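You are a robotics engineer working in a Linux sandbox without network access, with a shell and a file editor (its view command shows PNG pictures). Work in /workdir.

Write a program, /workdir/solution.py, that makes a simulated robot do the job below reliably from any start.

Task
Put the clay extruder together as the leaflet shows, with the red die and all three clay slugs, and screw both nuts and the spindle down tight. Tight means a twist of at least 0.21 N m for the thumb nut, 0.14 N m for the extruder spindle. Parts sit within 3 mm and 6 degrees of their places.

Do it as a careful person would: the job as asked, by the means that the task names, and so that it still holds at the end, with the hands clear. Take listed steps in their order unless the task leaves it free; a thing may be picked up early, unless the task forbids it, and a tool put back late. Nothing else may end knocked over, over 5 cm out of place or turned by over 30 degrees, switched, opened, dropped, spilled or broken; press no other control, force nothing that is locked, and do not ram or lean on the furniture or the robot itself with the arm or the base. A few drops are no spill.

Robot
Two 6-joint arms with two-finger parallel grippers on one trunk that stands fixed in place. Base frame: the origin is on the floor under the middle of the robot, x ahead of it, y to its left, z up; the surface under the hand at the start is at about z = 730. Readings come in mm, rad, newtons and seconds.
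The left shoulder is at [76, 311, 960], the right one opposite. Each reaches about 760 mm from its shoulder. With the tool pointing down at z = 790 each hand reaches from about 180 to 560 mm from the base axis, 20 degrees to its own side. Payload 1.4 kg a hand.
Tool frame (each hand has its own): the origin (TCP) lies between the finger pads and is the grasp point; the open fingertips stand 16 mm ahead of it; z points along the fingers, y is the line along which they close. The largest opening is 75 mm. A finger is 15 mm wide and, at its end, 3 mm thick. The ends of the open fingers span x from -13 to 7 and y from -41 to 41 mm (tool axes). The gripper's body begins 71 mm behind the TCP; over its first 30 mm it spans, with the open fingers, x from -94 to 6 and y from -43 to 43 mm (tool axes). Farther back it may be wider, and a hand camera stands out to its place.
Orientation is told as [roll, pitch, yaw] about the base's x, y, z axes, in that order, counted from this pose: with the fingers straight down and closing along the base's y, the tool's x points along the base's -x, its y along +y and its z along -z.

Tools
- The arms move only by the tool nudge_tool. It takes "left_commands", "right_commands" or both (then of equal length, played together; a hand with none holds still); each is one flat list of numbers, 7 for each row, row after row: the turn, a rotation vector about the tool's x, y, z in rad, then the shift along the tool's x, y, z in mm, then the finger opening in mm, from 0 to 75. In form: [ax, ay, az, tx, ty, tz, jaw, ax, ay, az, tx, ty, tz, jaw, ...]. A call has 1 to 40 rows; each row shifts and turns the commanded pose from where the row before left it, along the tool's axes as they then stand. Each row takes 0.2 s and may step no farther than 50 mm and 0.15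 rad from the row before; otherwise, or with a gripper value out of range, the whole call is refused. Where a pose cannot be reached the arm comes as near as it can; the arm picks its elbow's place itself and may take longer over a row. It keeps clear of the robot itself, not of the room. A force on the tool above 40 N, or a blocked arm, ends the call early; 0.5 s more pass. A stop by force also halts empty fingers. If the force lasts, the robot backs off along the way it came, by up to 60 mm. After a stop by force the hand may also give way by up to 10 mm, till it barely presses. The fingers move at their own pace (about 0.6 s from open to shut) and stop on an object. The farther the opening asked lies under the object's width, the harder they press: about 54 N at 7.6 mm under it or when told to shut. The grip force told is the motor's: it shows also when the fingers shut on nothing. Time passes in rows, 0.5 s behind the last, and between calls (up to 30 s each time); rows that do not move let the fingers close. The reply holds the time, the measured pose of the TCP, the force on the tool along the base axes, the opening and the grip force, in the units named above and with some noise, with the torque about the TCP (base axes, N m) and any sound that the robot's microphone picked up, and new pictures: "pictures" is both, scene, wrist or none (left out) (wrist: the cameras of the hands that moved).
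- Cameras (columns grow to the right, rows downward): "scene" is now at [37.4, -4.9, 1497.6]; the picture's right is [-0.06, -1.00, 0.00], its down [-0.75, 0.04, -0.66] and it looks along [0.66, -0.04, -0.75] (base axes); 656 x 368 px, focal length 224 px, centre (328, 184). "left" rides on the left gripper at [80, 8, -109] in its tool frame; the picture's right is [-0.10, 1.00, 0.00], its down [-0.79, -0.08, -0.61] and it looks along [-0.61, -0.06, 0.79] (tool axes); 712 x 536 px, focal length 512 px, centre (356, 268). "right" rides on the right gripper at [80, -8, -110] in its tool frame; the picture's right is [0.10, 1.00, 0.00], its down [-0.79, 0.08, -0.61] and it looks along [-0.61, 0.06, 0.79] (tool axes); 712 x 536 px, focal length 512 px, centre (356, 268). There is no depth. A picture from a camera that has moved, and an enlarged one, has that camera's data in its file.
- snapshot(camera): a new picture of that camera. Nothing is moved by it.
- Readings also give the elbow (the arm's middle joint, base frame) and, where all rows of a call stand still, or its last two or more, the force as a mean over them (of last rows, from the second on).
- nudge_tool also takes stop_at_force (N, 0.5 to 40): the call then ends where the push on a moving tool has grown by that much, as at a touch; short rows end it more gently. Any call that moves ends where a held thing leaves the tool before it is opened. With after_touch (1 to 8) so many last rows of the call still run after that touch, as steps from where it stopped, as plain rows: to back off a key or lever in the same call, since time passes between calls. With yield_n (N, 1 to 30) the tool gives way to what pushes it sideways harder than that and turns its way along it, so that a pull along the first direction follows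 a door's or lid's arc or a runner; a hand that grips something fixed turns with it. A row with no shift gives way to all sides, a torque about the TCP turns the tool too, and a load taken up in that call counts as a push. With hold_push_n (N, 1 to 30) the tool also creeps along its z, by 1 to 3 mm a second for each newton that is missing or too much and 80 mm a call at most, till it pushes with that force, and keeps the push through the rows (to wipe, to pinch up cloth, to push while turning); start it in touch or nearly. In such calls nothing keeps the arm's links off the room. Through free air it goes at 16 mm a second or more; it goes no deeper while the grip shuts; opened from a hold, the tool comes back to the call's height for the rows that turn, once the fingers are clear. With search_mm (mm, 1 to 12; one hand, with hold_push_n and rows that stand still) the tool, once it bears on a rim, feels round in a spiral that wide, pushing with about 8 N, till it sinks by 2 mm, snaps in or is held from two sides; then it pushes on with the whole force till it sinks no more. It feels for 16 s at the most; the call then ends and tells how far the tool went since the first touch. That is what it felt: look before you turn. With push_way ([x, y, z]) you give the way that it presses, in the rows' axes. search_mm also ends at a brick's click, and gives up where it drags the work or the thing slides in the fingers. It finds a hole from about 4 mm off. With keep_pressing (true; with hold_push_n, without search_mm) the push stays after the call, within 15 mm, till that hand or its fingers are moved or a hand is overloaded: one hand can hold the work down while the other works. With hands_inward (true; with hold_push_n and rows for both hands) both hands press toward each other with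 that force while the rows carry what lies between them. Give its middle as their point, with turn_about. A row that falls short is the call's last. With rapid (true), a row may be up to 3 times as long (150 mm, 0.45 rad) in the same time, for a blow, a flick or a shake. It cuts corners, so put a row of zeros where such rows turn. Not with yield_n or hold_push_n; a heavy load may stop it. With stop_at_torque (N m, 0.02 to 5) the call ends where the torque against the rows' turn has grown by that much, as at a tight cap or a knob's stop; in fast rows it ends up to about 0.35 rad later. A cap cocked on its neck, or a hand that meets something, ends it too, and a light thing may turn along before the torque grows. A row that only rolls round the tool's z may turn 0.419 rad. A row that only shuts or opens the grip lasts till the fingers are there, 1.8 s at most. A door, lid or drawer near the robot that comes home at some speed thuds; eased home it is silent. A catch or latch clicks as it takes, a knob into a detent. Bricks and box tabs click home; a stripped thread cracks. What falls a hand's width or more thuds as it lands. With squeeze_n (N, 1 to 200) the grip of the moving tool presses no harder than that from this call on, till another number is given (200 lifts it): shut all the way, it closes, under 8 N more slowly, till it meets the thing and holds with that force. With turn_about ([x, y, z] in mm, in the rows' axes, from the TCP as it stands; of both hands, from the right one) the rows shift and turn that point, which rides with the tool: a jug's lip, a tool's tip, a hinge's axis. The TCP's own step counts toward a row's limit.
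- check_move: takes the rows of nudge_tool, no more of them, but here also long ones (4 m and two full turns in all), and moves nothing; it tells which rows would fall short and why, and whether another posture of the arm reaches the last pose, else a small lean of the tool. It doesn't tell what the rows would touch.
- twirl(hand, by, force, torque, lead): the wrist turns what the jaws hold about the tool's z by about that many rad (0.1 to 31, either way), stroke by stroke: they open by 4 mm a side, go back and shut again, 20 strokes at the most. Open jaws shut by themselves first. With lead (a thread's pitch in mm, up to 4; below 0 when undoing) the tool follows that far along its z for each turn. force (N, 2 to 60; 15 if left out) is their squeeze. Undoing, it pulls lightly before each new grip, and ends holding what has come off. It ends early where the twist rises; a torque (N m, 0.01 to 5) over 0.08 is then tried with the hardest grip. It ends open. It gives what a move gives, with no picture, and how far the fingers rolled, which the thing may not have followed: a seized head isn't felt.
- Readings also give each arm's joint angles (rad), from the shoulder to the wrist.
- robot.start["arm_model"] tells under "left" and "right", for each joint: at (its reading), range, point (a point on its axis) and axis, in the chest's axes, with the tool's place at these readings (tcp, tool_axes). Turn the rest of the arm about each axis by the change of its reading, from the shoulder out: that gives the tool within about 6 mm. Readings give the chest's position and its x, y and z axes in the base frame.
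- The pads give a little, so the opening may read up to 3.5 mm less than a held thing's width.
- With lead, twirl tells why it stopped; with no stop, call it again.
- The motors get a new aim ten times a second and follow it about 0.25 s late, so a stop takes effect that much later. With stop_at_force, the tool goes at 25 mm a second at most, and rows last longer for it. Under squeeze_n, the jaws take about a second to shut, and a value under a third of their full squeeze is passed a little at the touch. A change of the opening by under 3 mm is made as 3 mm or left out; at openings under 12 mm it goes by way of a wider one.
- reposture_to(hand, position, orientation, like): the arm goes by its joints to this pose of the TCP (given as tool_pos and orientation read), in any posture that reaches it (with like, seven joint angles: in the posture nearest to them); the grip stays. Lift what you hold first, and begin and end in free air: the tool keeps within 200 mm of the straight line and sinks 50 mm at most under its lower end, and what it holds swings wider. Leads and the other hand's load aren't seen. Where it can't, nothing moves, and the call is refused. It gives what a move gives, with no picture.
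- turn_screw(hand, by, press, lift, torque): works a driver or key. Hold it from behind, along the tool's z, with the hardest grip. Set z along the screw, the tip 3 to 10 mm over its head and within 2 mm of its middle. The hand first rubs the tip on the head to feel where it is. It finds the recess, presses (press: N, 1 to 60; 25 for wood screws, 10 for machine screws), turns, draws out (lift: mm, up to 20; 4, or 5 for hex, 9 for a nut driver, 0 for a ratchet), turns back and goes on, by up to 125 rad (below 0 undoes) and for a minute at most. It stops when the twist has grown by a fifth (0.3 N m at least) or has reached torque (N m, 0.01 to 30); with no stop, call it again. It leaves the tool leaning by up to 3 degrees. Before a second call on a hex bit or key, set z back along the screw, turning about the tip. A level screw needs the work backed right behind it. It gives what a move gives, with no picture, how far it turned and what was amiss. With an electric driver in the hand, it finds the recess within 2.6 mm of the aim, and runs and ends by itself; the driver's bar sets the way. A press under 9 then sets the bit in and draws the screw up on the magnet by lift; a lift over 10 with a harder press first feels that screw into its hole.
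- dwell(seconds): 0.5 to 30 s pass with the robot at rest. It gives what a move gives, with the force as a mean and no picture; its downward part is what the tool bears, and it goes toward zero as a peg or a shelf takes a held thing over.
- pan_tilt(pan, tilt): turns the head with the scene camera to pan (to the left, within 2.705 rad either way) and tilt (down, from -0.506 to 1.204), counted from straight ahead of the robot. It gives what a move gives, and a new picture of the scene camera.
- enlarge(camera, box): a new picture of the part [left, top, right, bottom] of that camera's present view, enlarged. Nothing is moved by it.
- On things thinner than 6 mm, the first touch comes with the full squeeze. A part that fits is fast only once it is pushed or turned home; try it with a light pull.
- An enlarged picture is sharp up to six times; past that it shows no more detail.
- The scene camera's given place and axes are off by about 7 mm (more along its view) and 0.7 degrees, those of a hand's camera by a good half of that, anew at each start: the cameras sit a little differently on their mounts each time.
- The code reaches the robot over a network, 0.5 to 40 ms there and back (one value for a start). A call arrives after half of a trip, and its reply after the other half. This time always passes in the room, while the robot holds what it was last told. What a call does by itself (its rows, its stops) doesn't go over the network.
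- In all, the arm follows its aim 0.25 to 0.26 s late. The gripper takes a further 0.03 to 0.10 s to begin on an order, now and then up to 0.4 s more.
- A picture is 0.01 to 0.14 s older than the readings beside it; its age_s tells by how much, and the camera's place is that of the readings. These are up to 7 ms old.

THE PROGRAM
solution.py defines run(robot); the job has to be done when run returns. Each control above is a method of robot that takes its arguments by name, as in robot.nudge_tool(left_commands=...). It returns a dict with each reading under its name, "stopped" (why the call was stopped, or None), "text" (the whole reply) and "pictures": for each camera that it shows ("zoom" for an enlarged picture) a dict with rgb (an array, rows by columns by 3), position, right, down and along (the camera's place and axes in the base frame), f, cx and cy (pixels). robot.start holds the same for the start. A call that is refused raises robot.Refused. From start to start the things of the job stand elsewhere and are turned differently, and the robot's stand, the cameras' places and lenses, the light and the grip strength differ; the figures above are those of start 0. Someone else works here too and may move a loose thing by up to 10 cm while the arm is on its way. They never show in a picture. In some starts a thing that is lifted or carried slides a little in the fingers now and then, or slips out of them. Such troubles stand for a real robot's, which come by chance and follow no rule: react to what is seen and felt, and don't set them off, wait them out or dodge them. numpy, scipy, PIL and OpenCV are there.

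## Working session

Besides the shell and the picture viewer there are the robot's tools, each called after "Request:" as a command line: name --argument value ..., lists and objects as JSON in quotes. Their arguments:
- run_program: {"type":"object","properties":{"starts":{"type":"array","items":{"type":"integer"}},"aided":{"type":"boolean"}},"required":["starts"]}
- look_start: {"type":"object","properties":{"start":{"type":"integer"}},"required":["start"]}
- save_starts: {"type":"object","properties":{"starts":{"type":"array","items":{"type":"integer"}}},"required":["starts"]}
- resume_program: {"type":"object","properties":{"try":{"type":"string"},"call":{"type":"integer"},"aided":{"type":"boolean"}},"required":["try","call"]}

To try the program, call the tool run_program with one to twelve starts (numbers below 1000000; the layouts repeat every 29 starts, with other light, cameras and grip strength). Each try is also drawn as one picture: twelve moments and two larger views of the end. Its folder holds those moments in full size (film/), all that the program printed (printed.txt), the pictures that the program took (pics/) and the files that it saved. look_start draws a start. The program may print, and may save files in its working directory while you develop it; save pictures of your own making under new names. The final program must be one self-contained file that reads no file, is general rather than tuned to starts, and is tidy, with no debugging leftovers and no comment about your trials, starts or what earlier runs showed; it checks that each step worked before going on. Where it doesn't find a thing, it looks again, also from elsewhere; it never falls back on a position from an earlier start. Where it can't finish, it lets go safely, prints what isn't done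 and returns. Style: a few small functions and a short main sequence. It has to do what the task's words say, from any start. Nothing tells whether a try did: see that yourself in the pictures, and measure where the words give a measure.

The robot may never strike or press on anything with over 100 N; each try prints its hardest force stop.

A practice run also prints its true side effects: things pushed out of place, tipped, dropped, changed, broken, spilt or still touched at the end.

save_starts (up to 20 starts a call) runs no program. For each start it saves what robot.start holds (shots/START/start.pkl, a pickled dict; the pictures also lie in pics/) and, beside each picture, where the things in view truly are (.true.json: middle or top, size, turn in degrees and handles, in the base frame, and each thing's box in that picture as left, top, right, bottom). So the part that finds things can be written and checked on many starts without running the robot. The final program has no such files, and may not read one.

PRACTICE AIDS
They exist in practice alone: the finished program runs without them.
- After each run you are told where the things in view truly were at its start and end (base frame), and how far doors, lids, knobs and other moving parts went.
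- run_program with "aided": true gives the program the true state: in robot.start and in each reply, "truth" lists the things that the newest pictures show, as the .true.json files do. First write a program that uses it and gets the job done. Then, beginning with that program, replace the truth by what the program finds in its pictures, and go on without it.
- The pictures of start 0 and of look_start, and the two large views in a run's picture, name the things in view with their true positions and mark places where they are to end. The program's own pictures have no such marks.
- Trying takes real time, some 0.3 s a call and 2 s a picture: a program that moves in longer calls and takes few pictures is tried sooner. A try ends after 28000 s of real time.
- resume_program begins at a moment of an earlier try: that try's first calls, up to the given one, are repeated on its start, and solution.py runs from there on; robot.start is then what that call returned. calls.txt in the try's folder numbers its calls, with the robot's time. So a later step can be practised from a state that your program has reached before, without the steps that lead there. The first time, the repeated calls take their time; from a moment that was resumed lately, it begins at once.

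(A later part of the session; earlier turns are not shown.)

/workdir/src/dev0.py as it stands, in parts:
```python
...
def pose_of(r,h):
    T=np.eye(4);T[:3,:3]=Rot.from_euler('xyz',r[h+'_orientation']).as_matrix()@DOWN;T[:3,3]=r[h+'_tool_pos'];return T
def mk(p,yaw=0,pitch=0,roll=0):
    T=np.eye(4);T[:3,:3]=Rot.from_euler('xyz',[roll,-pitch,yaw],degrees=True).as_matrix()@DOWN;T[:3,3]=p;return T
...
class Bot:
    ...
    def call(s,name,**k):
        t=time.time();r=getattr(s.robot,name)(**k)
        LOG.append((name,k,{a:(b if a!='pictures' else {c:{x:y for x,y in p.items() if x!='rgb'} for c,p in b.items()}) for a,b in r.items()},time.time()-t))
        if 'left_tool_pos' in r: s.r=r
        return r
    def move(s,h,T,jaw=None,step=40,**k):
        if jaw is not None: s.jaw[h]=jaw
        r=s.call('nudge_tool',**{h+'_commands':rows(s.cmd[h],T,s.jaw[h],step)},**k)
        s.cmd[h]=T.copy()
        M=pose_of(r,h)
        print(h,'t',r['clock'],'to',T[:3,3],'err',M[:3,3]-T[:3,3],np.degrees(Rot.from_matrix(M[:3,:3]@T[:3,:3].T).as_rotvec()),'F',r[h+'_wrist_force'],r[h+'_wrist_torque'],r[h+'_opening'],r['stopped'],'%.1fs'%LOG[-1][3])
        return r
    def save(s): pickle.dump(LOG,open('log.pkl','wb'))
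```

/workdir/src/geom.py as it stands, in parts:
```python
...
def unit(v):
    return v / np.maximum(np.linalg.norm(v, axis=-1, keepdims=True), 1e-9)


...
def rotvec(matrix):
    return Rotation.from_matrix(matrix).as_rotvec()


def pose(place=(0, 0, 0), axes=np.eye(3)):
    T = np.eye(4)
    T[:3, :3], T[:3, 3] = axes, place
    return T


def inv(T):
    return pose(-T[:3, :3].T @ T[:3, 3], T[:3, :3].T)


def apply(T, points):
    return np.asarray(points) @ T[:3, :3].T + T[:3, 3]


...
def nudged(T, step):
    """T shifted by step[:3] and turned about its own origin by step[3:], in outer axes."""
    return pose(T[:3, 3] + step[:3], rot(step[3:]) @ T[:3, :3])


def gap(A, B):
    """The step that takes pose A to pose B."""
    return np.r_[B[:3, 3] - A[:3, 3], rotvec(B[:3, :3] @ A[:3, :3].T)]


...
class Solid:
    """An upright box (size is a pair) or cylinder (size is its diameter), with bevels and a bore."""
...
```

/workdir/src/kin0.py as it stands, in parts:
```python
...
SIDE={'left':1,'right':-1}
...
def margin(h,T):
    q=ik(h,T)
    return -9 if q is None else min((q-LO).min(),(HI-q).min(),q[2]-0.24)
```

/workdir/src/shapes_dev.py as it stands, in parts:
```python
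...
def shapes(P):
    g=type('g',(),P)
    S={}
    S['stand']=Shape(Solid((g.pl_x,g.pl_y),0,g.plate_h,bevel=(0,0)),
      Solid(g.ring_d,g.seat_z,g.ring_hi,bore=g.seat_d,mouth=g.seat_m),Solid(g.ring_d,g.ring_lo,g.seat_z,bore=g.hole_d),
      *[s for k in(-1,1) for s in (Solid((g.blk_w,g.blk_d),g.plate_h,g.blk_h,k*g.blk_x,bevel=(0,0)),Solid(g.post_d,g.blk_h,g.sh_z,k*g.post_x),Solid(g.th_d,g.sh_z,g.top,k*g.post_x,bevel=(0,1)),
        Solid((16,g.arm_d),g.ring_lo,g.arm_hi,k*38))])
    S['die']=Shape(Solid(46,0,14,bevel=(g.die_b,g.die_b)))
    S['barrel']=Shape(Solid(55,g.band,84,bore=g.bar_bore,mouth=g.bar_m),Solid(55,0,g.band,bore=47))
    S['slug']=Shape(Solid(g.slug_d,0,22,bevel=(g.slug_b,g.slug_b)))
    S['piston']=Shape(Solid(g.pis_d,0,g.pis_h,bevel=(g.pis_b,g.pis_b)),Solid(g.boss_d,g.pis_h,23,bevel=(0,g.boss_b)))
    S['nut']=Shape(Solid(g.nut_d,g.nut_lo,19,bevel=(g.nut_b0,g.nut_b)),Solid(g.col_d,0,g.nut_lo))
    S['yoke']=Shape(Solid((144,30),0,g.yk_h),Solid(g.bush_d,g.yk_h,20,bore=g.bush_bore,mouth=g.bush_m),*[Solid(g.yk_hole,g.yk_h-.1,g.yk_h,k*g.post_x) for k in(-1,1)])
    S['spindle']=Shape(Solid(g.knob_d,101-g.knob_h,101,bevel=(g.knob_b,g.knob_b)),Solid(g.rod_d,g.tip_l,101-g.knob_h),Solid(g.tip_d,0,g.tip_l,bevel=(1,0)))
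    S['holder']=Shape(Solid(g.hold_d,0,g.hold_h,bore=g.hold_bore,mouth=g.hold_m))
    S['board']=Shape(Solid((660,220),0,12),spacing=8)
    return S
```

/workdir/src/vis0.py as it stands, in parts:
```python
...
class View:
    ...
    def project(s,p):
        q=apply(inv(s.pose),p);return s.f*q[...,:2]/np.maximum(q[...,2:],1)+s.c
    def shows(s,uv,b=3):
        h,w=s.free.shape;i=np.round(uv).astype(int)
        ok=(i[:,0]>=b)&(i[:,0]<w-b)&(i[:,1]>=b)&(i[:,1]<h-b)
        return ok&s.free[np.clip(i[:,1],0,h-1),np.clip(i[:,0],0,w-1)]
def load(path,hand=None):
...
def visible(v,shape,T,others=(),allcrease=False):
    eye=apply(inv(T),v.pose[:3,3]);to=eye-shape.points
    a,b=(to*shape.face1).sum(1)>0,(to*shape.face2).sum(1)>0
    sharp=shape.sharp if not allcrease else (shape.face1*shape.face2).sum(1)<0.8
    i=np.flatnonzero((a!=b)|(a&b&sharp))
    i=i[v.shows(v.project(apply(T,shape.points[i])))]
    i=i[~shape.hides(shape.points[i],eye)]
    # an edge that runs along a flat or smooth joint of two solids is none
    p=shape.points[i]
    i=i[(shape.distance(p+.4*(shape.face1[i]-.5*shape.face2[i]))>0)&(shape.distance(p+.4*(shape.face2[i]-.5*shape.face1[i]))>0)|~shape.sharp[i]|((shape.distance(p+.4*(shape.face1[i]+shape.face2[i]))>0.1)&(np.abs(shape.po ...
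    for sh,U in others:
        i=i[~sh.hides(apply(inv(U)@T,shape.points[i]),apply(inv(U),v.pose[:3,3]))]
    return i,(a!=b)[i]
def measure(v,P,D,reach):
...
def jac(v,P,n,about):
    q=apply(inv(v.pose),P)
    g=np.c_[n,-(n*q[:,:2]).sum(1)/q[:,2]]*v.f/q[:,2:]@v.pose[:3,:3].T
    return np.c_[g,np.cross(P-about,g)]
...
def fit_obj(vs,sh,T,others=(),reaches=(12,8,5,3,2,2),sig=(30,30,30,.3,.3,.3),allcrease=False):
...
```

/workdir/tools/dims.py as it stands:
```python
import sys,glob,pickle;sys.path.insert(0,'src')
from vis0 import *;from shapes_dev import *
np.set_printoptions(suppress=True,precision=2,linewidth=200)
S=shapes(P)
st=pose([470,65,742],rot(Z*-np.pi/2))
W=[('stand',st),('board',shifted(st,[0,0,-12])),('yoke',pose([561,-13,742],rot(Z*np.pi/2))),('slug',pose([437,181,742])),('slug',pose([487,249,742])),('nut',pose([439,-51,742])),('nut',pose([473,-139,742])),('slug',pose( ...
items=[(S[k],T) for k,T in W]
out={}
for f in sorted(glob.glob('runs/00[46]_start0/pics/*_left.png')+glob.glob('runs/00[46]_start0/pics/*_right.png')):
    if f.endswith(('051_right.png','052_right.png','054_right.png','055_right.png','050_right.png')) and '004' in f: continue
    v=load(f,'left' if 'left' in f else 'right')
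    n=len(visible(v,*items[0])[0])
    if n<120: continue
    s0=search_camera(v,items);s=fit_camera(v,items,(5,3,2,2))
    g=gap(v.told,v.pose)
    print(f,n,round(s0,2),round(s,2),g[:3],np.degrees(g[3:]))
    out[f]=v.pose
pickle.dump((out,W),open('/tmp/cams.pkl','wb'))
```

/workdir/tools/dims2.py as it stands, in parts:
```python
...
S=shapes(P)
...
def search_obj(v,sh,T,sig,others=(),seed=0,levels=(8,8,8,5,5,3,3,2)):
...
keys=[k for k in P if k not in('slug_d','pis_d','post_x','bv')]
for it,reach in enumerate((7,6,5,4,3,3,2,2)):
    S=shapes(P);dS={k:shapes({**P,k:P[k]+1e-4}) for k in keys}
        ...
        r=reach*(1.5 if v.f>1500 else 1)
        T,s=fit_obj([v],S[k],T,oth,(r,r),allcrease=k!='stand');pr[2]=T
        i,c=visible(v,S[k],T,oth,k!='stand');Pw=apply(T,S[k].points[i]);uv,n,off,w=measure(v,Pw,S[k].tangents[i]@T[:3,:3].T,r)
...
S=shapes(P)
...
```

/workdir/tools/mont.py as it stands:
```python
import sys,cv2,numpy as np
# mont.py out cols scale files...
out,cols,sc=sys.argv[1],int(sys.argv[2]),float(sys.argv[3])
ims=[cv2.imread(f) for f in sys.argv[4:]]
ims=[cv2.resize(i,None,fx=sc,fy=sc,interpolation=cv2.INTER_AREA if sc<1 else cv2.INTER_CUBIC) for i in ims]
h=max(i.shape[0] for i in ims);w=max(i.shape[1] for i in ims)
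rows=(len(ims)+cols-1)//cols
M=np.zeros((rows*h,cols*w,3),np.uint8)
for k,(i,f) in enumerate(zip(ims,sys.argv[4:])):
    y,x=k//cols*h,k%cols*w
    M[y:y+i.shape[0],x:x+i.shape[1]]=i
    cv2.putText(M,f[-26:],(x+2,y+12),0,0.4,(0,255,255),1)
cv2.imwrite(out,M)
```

View /tmp/m.png

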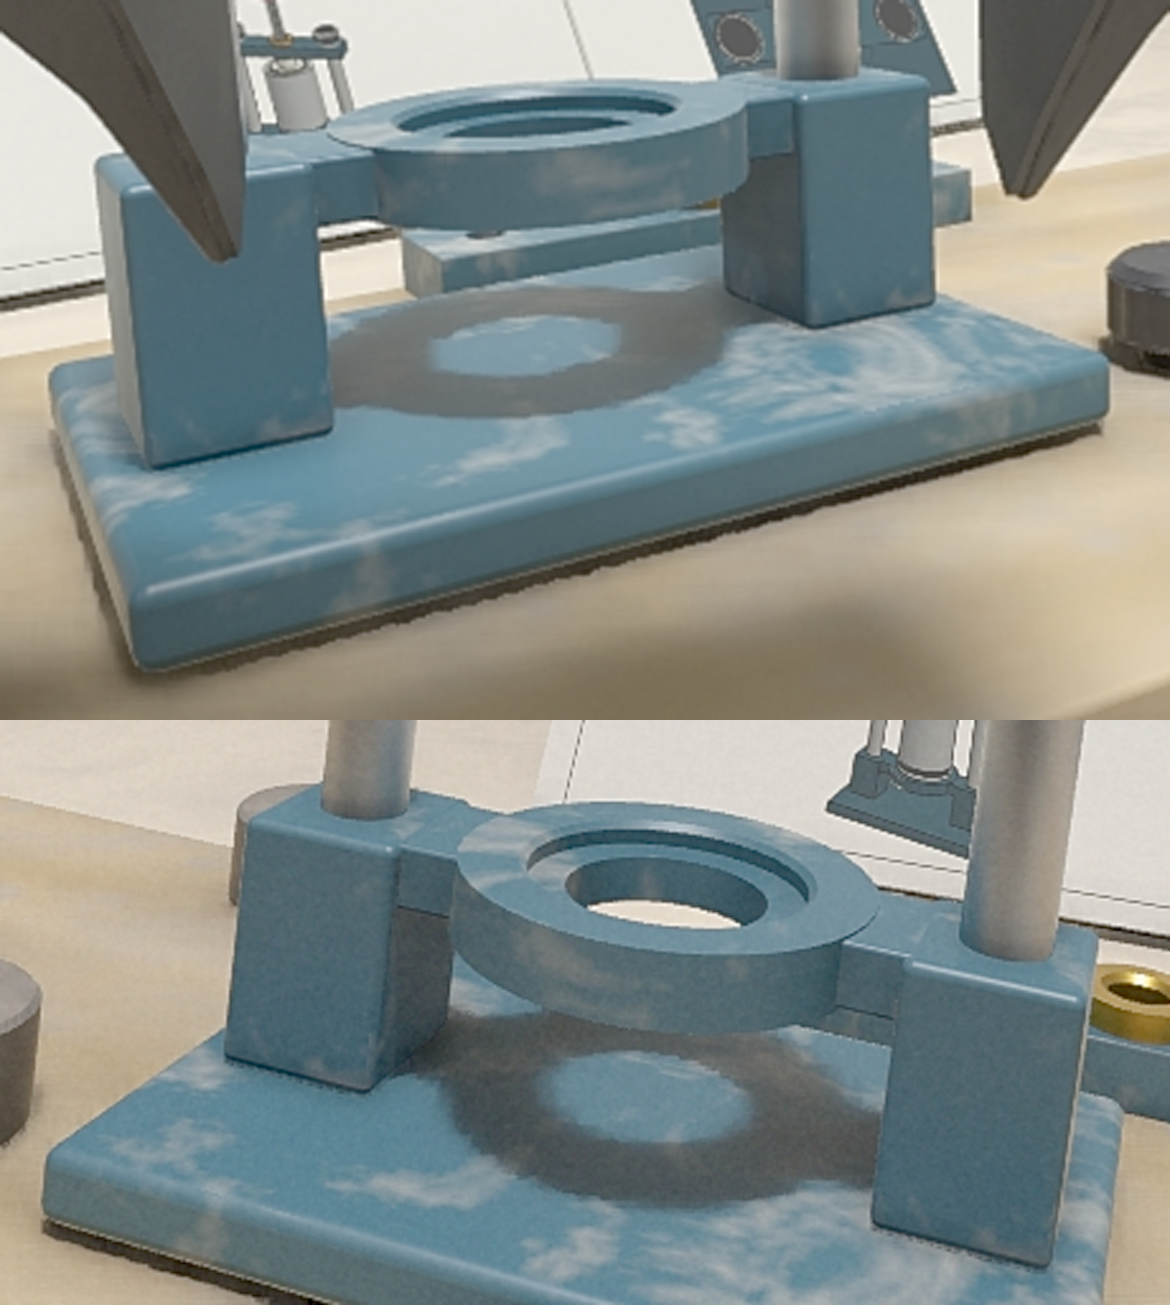

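```bash
cd /workdir; python3 - <<'E'
import re
s=open('src/vis0.py').read()
s=s.replace("    i=i[v.shows(v.project(apply(T,shape.points[i])))]\n","    i=i[v.shows(v.project(apply(T,shape.points[i])))]\n    if shape.radius>100: i=i[shape.points[i,2]>2.5]\n")
open('src/vis0.py','w').write(s)
s=open('src/shapes_dev.py').read()
for k,v in dict(pl_x=155,pl_y=103,plate_h=11.5,blk_w=27.5,blk_d=30.5,blk_h=54,ring_hi=56,ring_lo=42,seat_z=52,seat_d=47,arm_d=26,arm_hi=53).items():
    s=re.sub(r'\b%s=[\d.]+'%k,'%s=%s'%(k,v),s)
s=s.replace("Solid((16,g.arm_d),g.ring_lo,","Solid((16,g.arm_d),g.arm_lo,").replace("P=dict(","P=dict(arm_lo=43,")
open('src/shapes_dev.py','w').write(s)
s=open('tools/dims2.py').read()
s=s.replace("        T,s=fit_obj([v],S[k],T,oth,(r,r),allcrease=k!='stand')","        if it in(0,3) and k=='stand':\n            U=fit_obj([v],S[k],search_obj(v,S[k],T,(1.5,1.5,1.5,.005,.005,.005),levels=(4,3,3,2,2)),oth,(3,2,2));V=fit_obj([v],S[k],T,oth,(3,2,2));T=max(U,V,key=lambda x:x[1])[0]\n        T,s=fit_obj([v],S[k],T,oth,(r,r),allcrease=k!='stand')").replace("(7,6,5,4,3,3,2,2)","(4,4,3,3,3,3,2,2,2,2)")
open('tools/dims2.py','w').write(s)
E
python3 tools/dims.py >/dev/null; python3 tools/dims2.py | grep plate_h; python3 tools/mont.py /tmp/m.png 2 1.1 /tmp/p{09,30,31,08}.png
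```

```text
{'arm_lo': 44.33, 'pl_x': 154.92, 'pl_y': 102.04, 'top': 182.28, 'plate_h': 11.4, 'blk_x': 55.92, 'blk_w': 27.43, 'blk_d': 30.19, 'blk_h': 54.03, 'ring_d': 69.9, 'ring_lo': 43.65, 'ring_hi': 55.51, 'seat_d': 47.16, 'seat_z': 51.56, 'seat_m': 0.96, 'hole_d': 33.76, 'arm_d': 25.58, 'arm_hi': 54.28, 'post_x': 56.0, 'post_d': 14.8, 'sh_z': 158.45, 'th_d': 7.63, 'bv': 0.6, 'die_b': 1.2, 'bar_bore': 39.73, 'bar_m': 2.05, 'band': 8.91, 'slug_d': 38.0, 'slug_b': 1.07, 'pis_d': 39.0, 'pis_h': 8.94, 'pis_b': 1.03, 'boss_d': 22.02, 'boss_b': 1.02, 'nut_d': 28.93, 'nut_lo': 4.44, 'nut_b': 1.97, 'nut_b0': 1.13, 'col_d': 19.76, 'yk_h': 13.36, 'yk_hole': 9.36, 'bush_d': 25.58, 'bush_bore': 11.9, 'bush_m': 0.82, 'knob_d': 43.77, 'knob_h': 18.17, 'knob_b': 2.14, 'rod_d': 11.58, 'tip_d': 9.3, 'tip_l': 14.81, 'hold_d': 43.87, 'hold_h': 33.96, 'hold_bore': 13.54, 'hold_m': 1.52}
```

View /tmp/m.png

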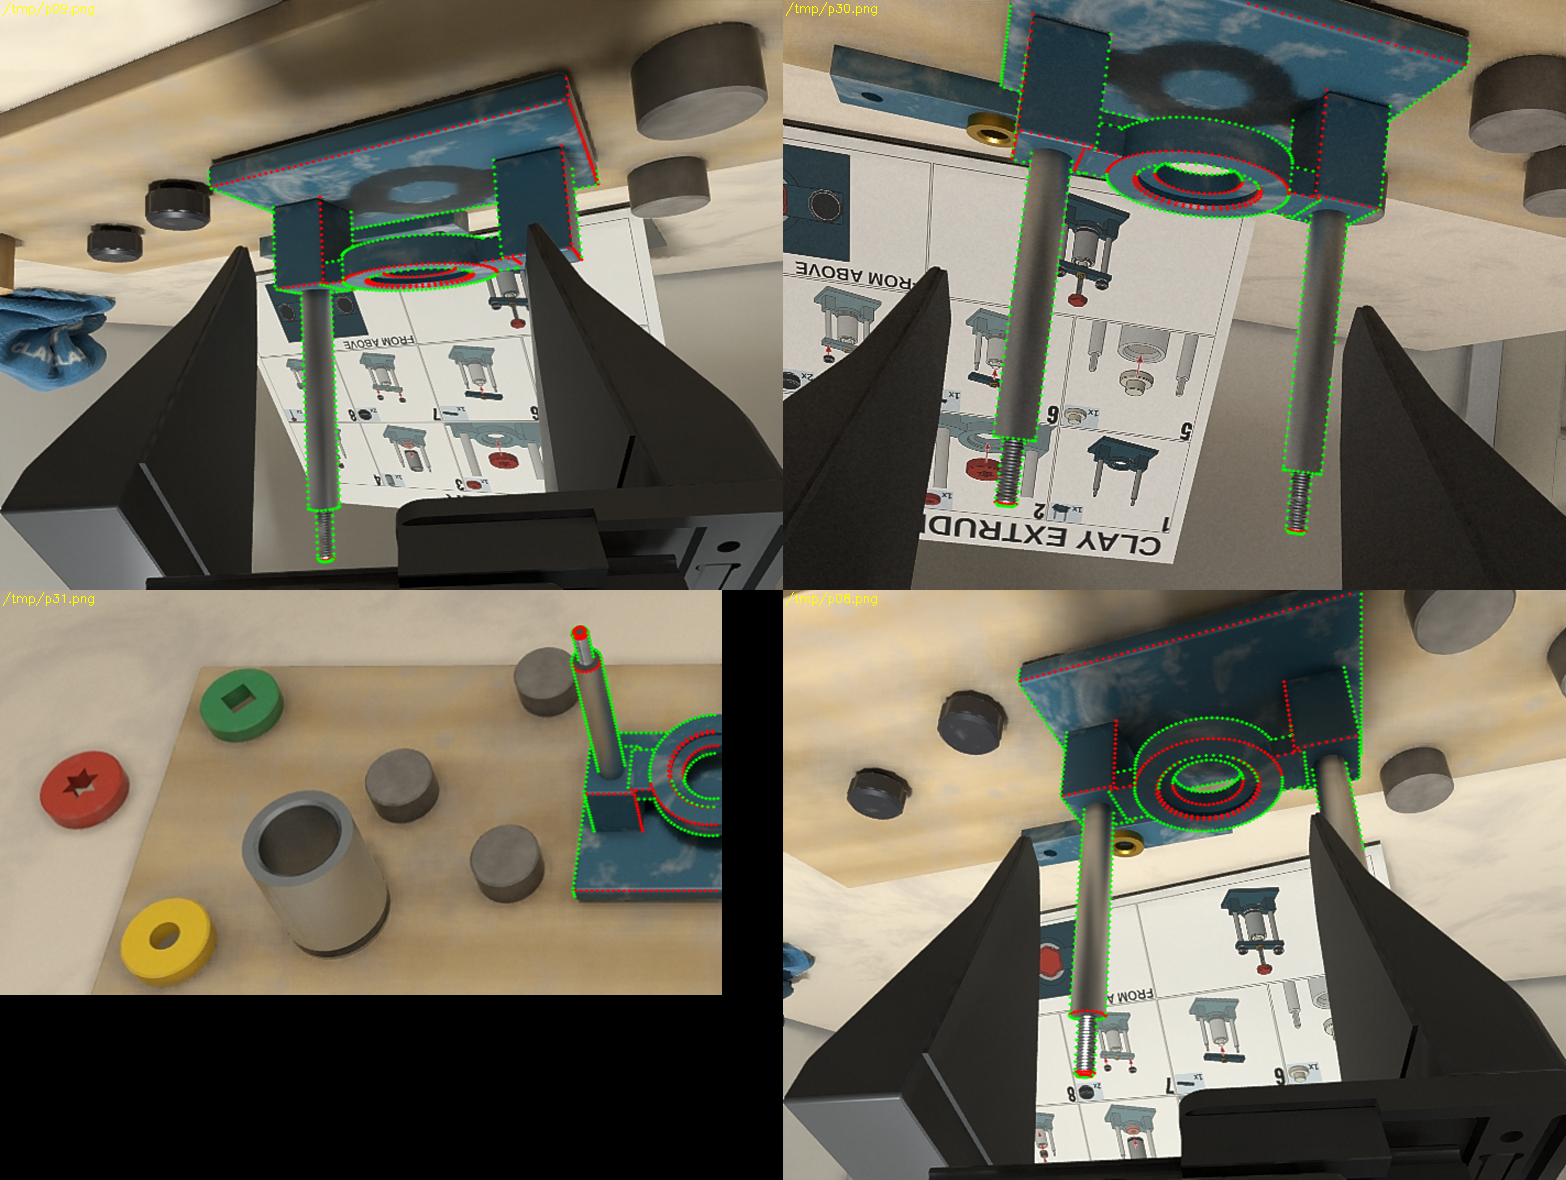

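```bash
cd /workdir; python3 -c "
import cv2,numpy as np
def g(i): return (255*(i/255.)**0.6).astype(np.uint8)
a=cv2.imread('shots/0/pics/000_left.png');b=cv2.imread('runs/004_start0/pics/052_right.png');c=cv2.imread('runs/004_start0/pics/055_right.png')
d=cv2.imread('runs/004_start0/pics/029_left.png')
z=np.hstack([cv2.resize(d[195:329,180:269],None,fx=4,fy=4,interpolation=cv2.INTER_CUBIC),cv2.resize(d[185:319,465:554],None,fx=4,fy=4,interpolation=cv2.INTER_CUBIC)])
cv2.imwrite('/tmp/m.png',g(np.vstack([np.hstack([a,z]),np.hstack([b,c])])))
"
```

```text
(no output)
```

View /tmp/m.png

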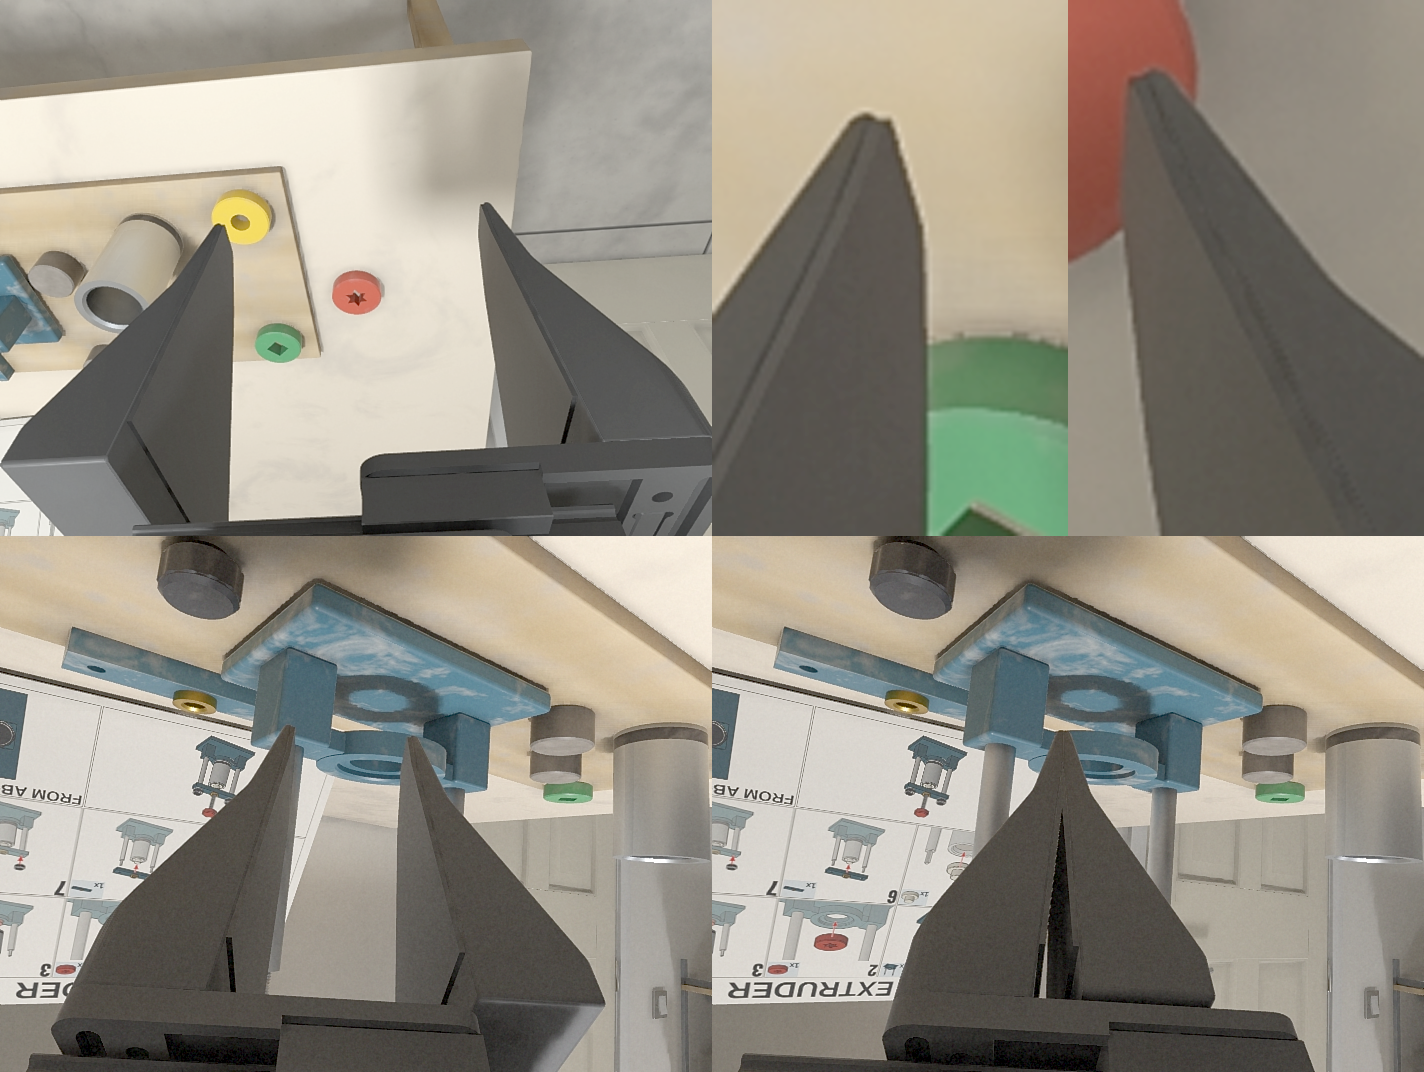

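```bash
cd /workdir; cat > tools/fingers.py <<'E'
import sys,glob,pickle,os;sys.path.insert(0,'src')
from vis0 import *
from dev0 import pose_of
from scipy.optimize import least_squares
np.set_printoptions(suppress=True,precision=3,linewidth=200)
M={'left':[],'right':[]};V=[]
for s in range(29):
    st=pickle.load(open(f'shots/{s}/start.pkl','rb'))
    for h in M:
        v=View(st['pictures'][h]);M[h].append(inv(pose_of(st,h))@v.pose);v.op=st[h+'_opening'];v.key=len(V);v.hand=h;V.append(v)
NOM={h:pose(np.mean([m[:3,3] for m in M[h]],0),Rotation.from_matrix([m[:3,:3] for m in M[h]]).mean().as_matrix()) for h in M}
for h in M: print(h,NOM[h][:3,3],rotvec(NOM[h][:3,:3]),np.std([m[:3,3] for m in M[h]],0),np.std([gap(m,NOM[h])[3:] for m in M[h]],0));print(NOM[h])
for n,op in(('050',60.1),('051',44.9),('052',30),('054',15)):
    v=load(f'runs/004_start0/pics/{n}_right.png');v.op=op;v.key=1;v.hand='right';V.append(v)
W0=np.array([[7,24.5,-50],[7,7,-9],[6,2.3,15.5],[5,0,16],[-5,0,16],[-40,1.5,-28.]])
cnt=[12,10,2,5,12]
def wire(W,op):
    P=[];D=[]
    for s in(-1,1):
        w=(W+[0,op/2,0])*[1,s,1]
        for a,b,n in zip(w,w[1:],cnt):
            t=(np.arange(n)+.5)/n;t=.08+.84*t;P.append(a+t[:,None]*(b-a));D.append(np.tile(unit(b-a),(n,1)))
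    return np.concatenate(P),np.concatenate(D)
W=W0.copy();C=np.zeros((58,6))
sig=np.array([2.5,2.5,2.5,.004,.004,.004])
for it,reach in enumerate((25,20,14,10,8,6,4,3,2,2,2)):
    N=18+58*6;H=np.zeros((N,N));b=np.zeros(N);res=[]
    for v in V:
        v.pose=nudged(NOM[v.hand],C[v.key]);P,D=wire(W,v.op);uv,n,off,w=measure(v,P,D,reach)
        J=np.zeros((len(P),N));j=jac(v,P,n,v.pose[:3,3]);J[:,18+6*v.key:24+6*v.key]=-j
        for k in range(18):
            d=np.zeros(18);d[k]=1;J[:,k]=((wire(W+d.reshape(6,3),v.op)[0]-P)*j[:,:3]).sum(1)
        u=w/(1+(off/(reach*.4))**2)**2*4;H+=J.T@(J*u[:,None]);b+=J.T@(u*off);res.append(np.median(np.abs(off)))
    pr=np.r_[np.ones(18)*(1/1.5**2 if it>2 else 1e4),np.tile(1/sig**2,58)];x0=np.r_[(W-W0).ravel(),C.ravel()]
    x=np.linalg.solve(H+np.diag(pr),b-pr*x0);W=W+x[:18].reshape(6,3);C+=x[18:].reshape(58,6)
print(W,np.array(res));print(C[0::2].mean(0),C[1::2].mean(0),C.std(0),np.abs(C).max(0));print(C[:2])
ims=[]
for v in (V[0],V[1],V[5],V[-2]):
    im=cv2.resize(v.rgb[150:450,100:600,::-1],None,fx=1.6,fy=1.6)
    for p in (v.project(wire(W,v.op)[0])-[100,150]+.5)*1.6-.5: cv2.circle(im,tuple(np.round(p*16).astype(int)),20,(0,255,0),-1,cv2.LINE_AA,4)
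    ims.append(im)
cv2.imwrite('/tmp/m.png',np.vstack([np.hstack(ims[:2]),np.hstack(ims[2:])]))
E
python3 tools/fingers.py
cat src/dev0.py src/kin0.py > solution.py; cat >> solution.py <<'E'
def run(robot):
    b=Bot(robot)
    rng=np.random.default_rng(1)
    st=[t for t in robot.start['truth'] if 'stand' in t['name']][0]['centre']
    def safe(h,T,**k):
        A=b.cmd[h];rv=Rot.from_matrix(A[:3,:3].T@T[:3,:3]).as_rotvec()
        for t in np.linspace(0,1,20):
            U=np.eye(4);U[:3,:3]=A[:3,:3]@Rot.from_rotvec(rv*t).as_matrix();U[:3,3]=A[:3,3]*(1-t)+T[:3,3]*t
            if margin(h,U)<0.04: return False
            P=np.array([[x,y,z] for x,z in((0,16),(-90,-60),(7,-60),(95,-115),(-40,-30)) for y in(-62,0,62)])@U[:3,:3].T+U[:3,3]
            d=np.hypot(P[:,0]-st[0],np.maximum(np.abs(P[:,1]-st[1])-56,0))
            if ((P[:,2]<945)&(d<55)).any() or (P[:,2]<845).any() or P[:,0].max()>st[0]+150: return False
        return True
    park={'left':mk([200,440,940]),'right':mk([200,-440,940])}
    for h in park: b.move(h,park[h],pictures='none')
    for h in park:
        n=0
        while n<20:
            p=np.array([rng.uniform(220,560),rng.uniform(-150,420)*SIDE[h],rng.uniform(860,1020)])
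            az=np.degrees(np.arctan2(st[1]-p[1],st[0]-p[0]))
            T=mk(p,az+rng.uniform(-30,30),rng.uniform(-10,55),rng.uniform(-15,15))
            c=T[:3,:3]@[80,0,-109]+p;v=T[:3,:3].T@(np.array([st[0],st[1],800])-c);d=np.linalg.norm(v)
            if v@[-.5,0,.866]/d<0.93 or d>480 or not safe(h,T): continue
            b.move(h,T,pictures='wrist');n+=1
        T=b.cmd[h].copy();T[2,3]=max(T[2,3],980);b.move(h,T,pictures='none')
        if h=='left': b.call('reposture_to',hand=h,position=[200,440,980],orientation=[0,0,0])
    b.save()
E
```

```text
left [  79.953    7.998 -109.311] [-0.496 -0.547  1.602] [0.468 0.498 0.181] [0.001 0.001 0.001]
[[  -0.098   -0.787   -0.609   79.953]
 [   0.995   -0.077   -0.06     7.998]
 [  -0.      -0.612    0.791 -109.311]
 [   0.       0.       0.       1.   ]]
right [  80.221   -7.612 -109.354] [-0.534 -0.484  1.416] [0.521 0.558 0.188] [0.001 0.001 0.001]
[[   0.097   -0.787   -0.609   80.221]
 [   0.995    0.077    0.059   -7.612]
 [  -0.      -0.612    0.791 -109.354]
 [   0.       0.       0.       1.   ]]
[[  7.338  23.081 -50.585]
 [  7.107   7.388 -12.625]
 [  6.653   2.738  15.457]
 [  5.771   0.156  15.187]
 [ -6.647  -0.255  12.934]
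 [-40.873   1.492 -27.257]] [0.092 0.133 0.108 0.087 0.108 0.068 0.106 0.122 0.106 0.133 0.128 0.461 0.178 0.108 0.085 1.121 0.568 0.718 0.51  1.002 0.201 0.739 0.085 0.157 0.183 0.098 0.134 0.099 0.11  0.095 0.525 0.099 0.15
 0.133 0.093 0.151 0.122 0.098 0.161 0.087 0.08  0.113 0.88  0.133 0.091 0.092 0.136 0.096 0.102 0.135 0.11  0.66  0.124 0.092 0.106 0.133 0.074 0.078 0.25  0.223 0.144 0.209]
[ 0.414  0.092  0.526 -0.001 -0.     0.001] [-0.352 -0.035  0.181 -0.001  0.001  0.   ] [3.218 1.687 3.654 0.007 0.006 0.005] [6.333 4.586 8.867 0.03  0.017 0.02 ]
[[ 4.843  1.174 -4.61   0.001  0.004 -0.005]
 [-4.589  2.503  3.243  0.004 -0.003 -0.002]]
```

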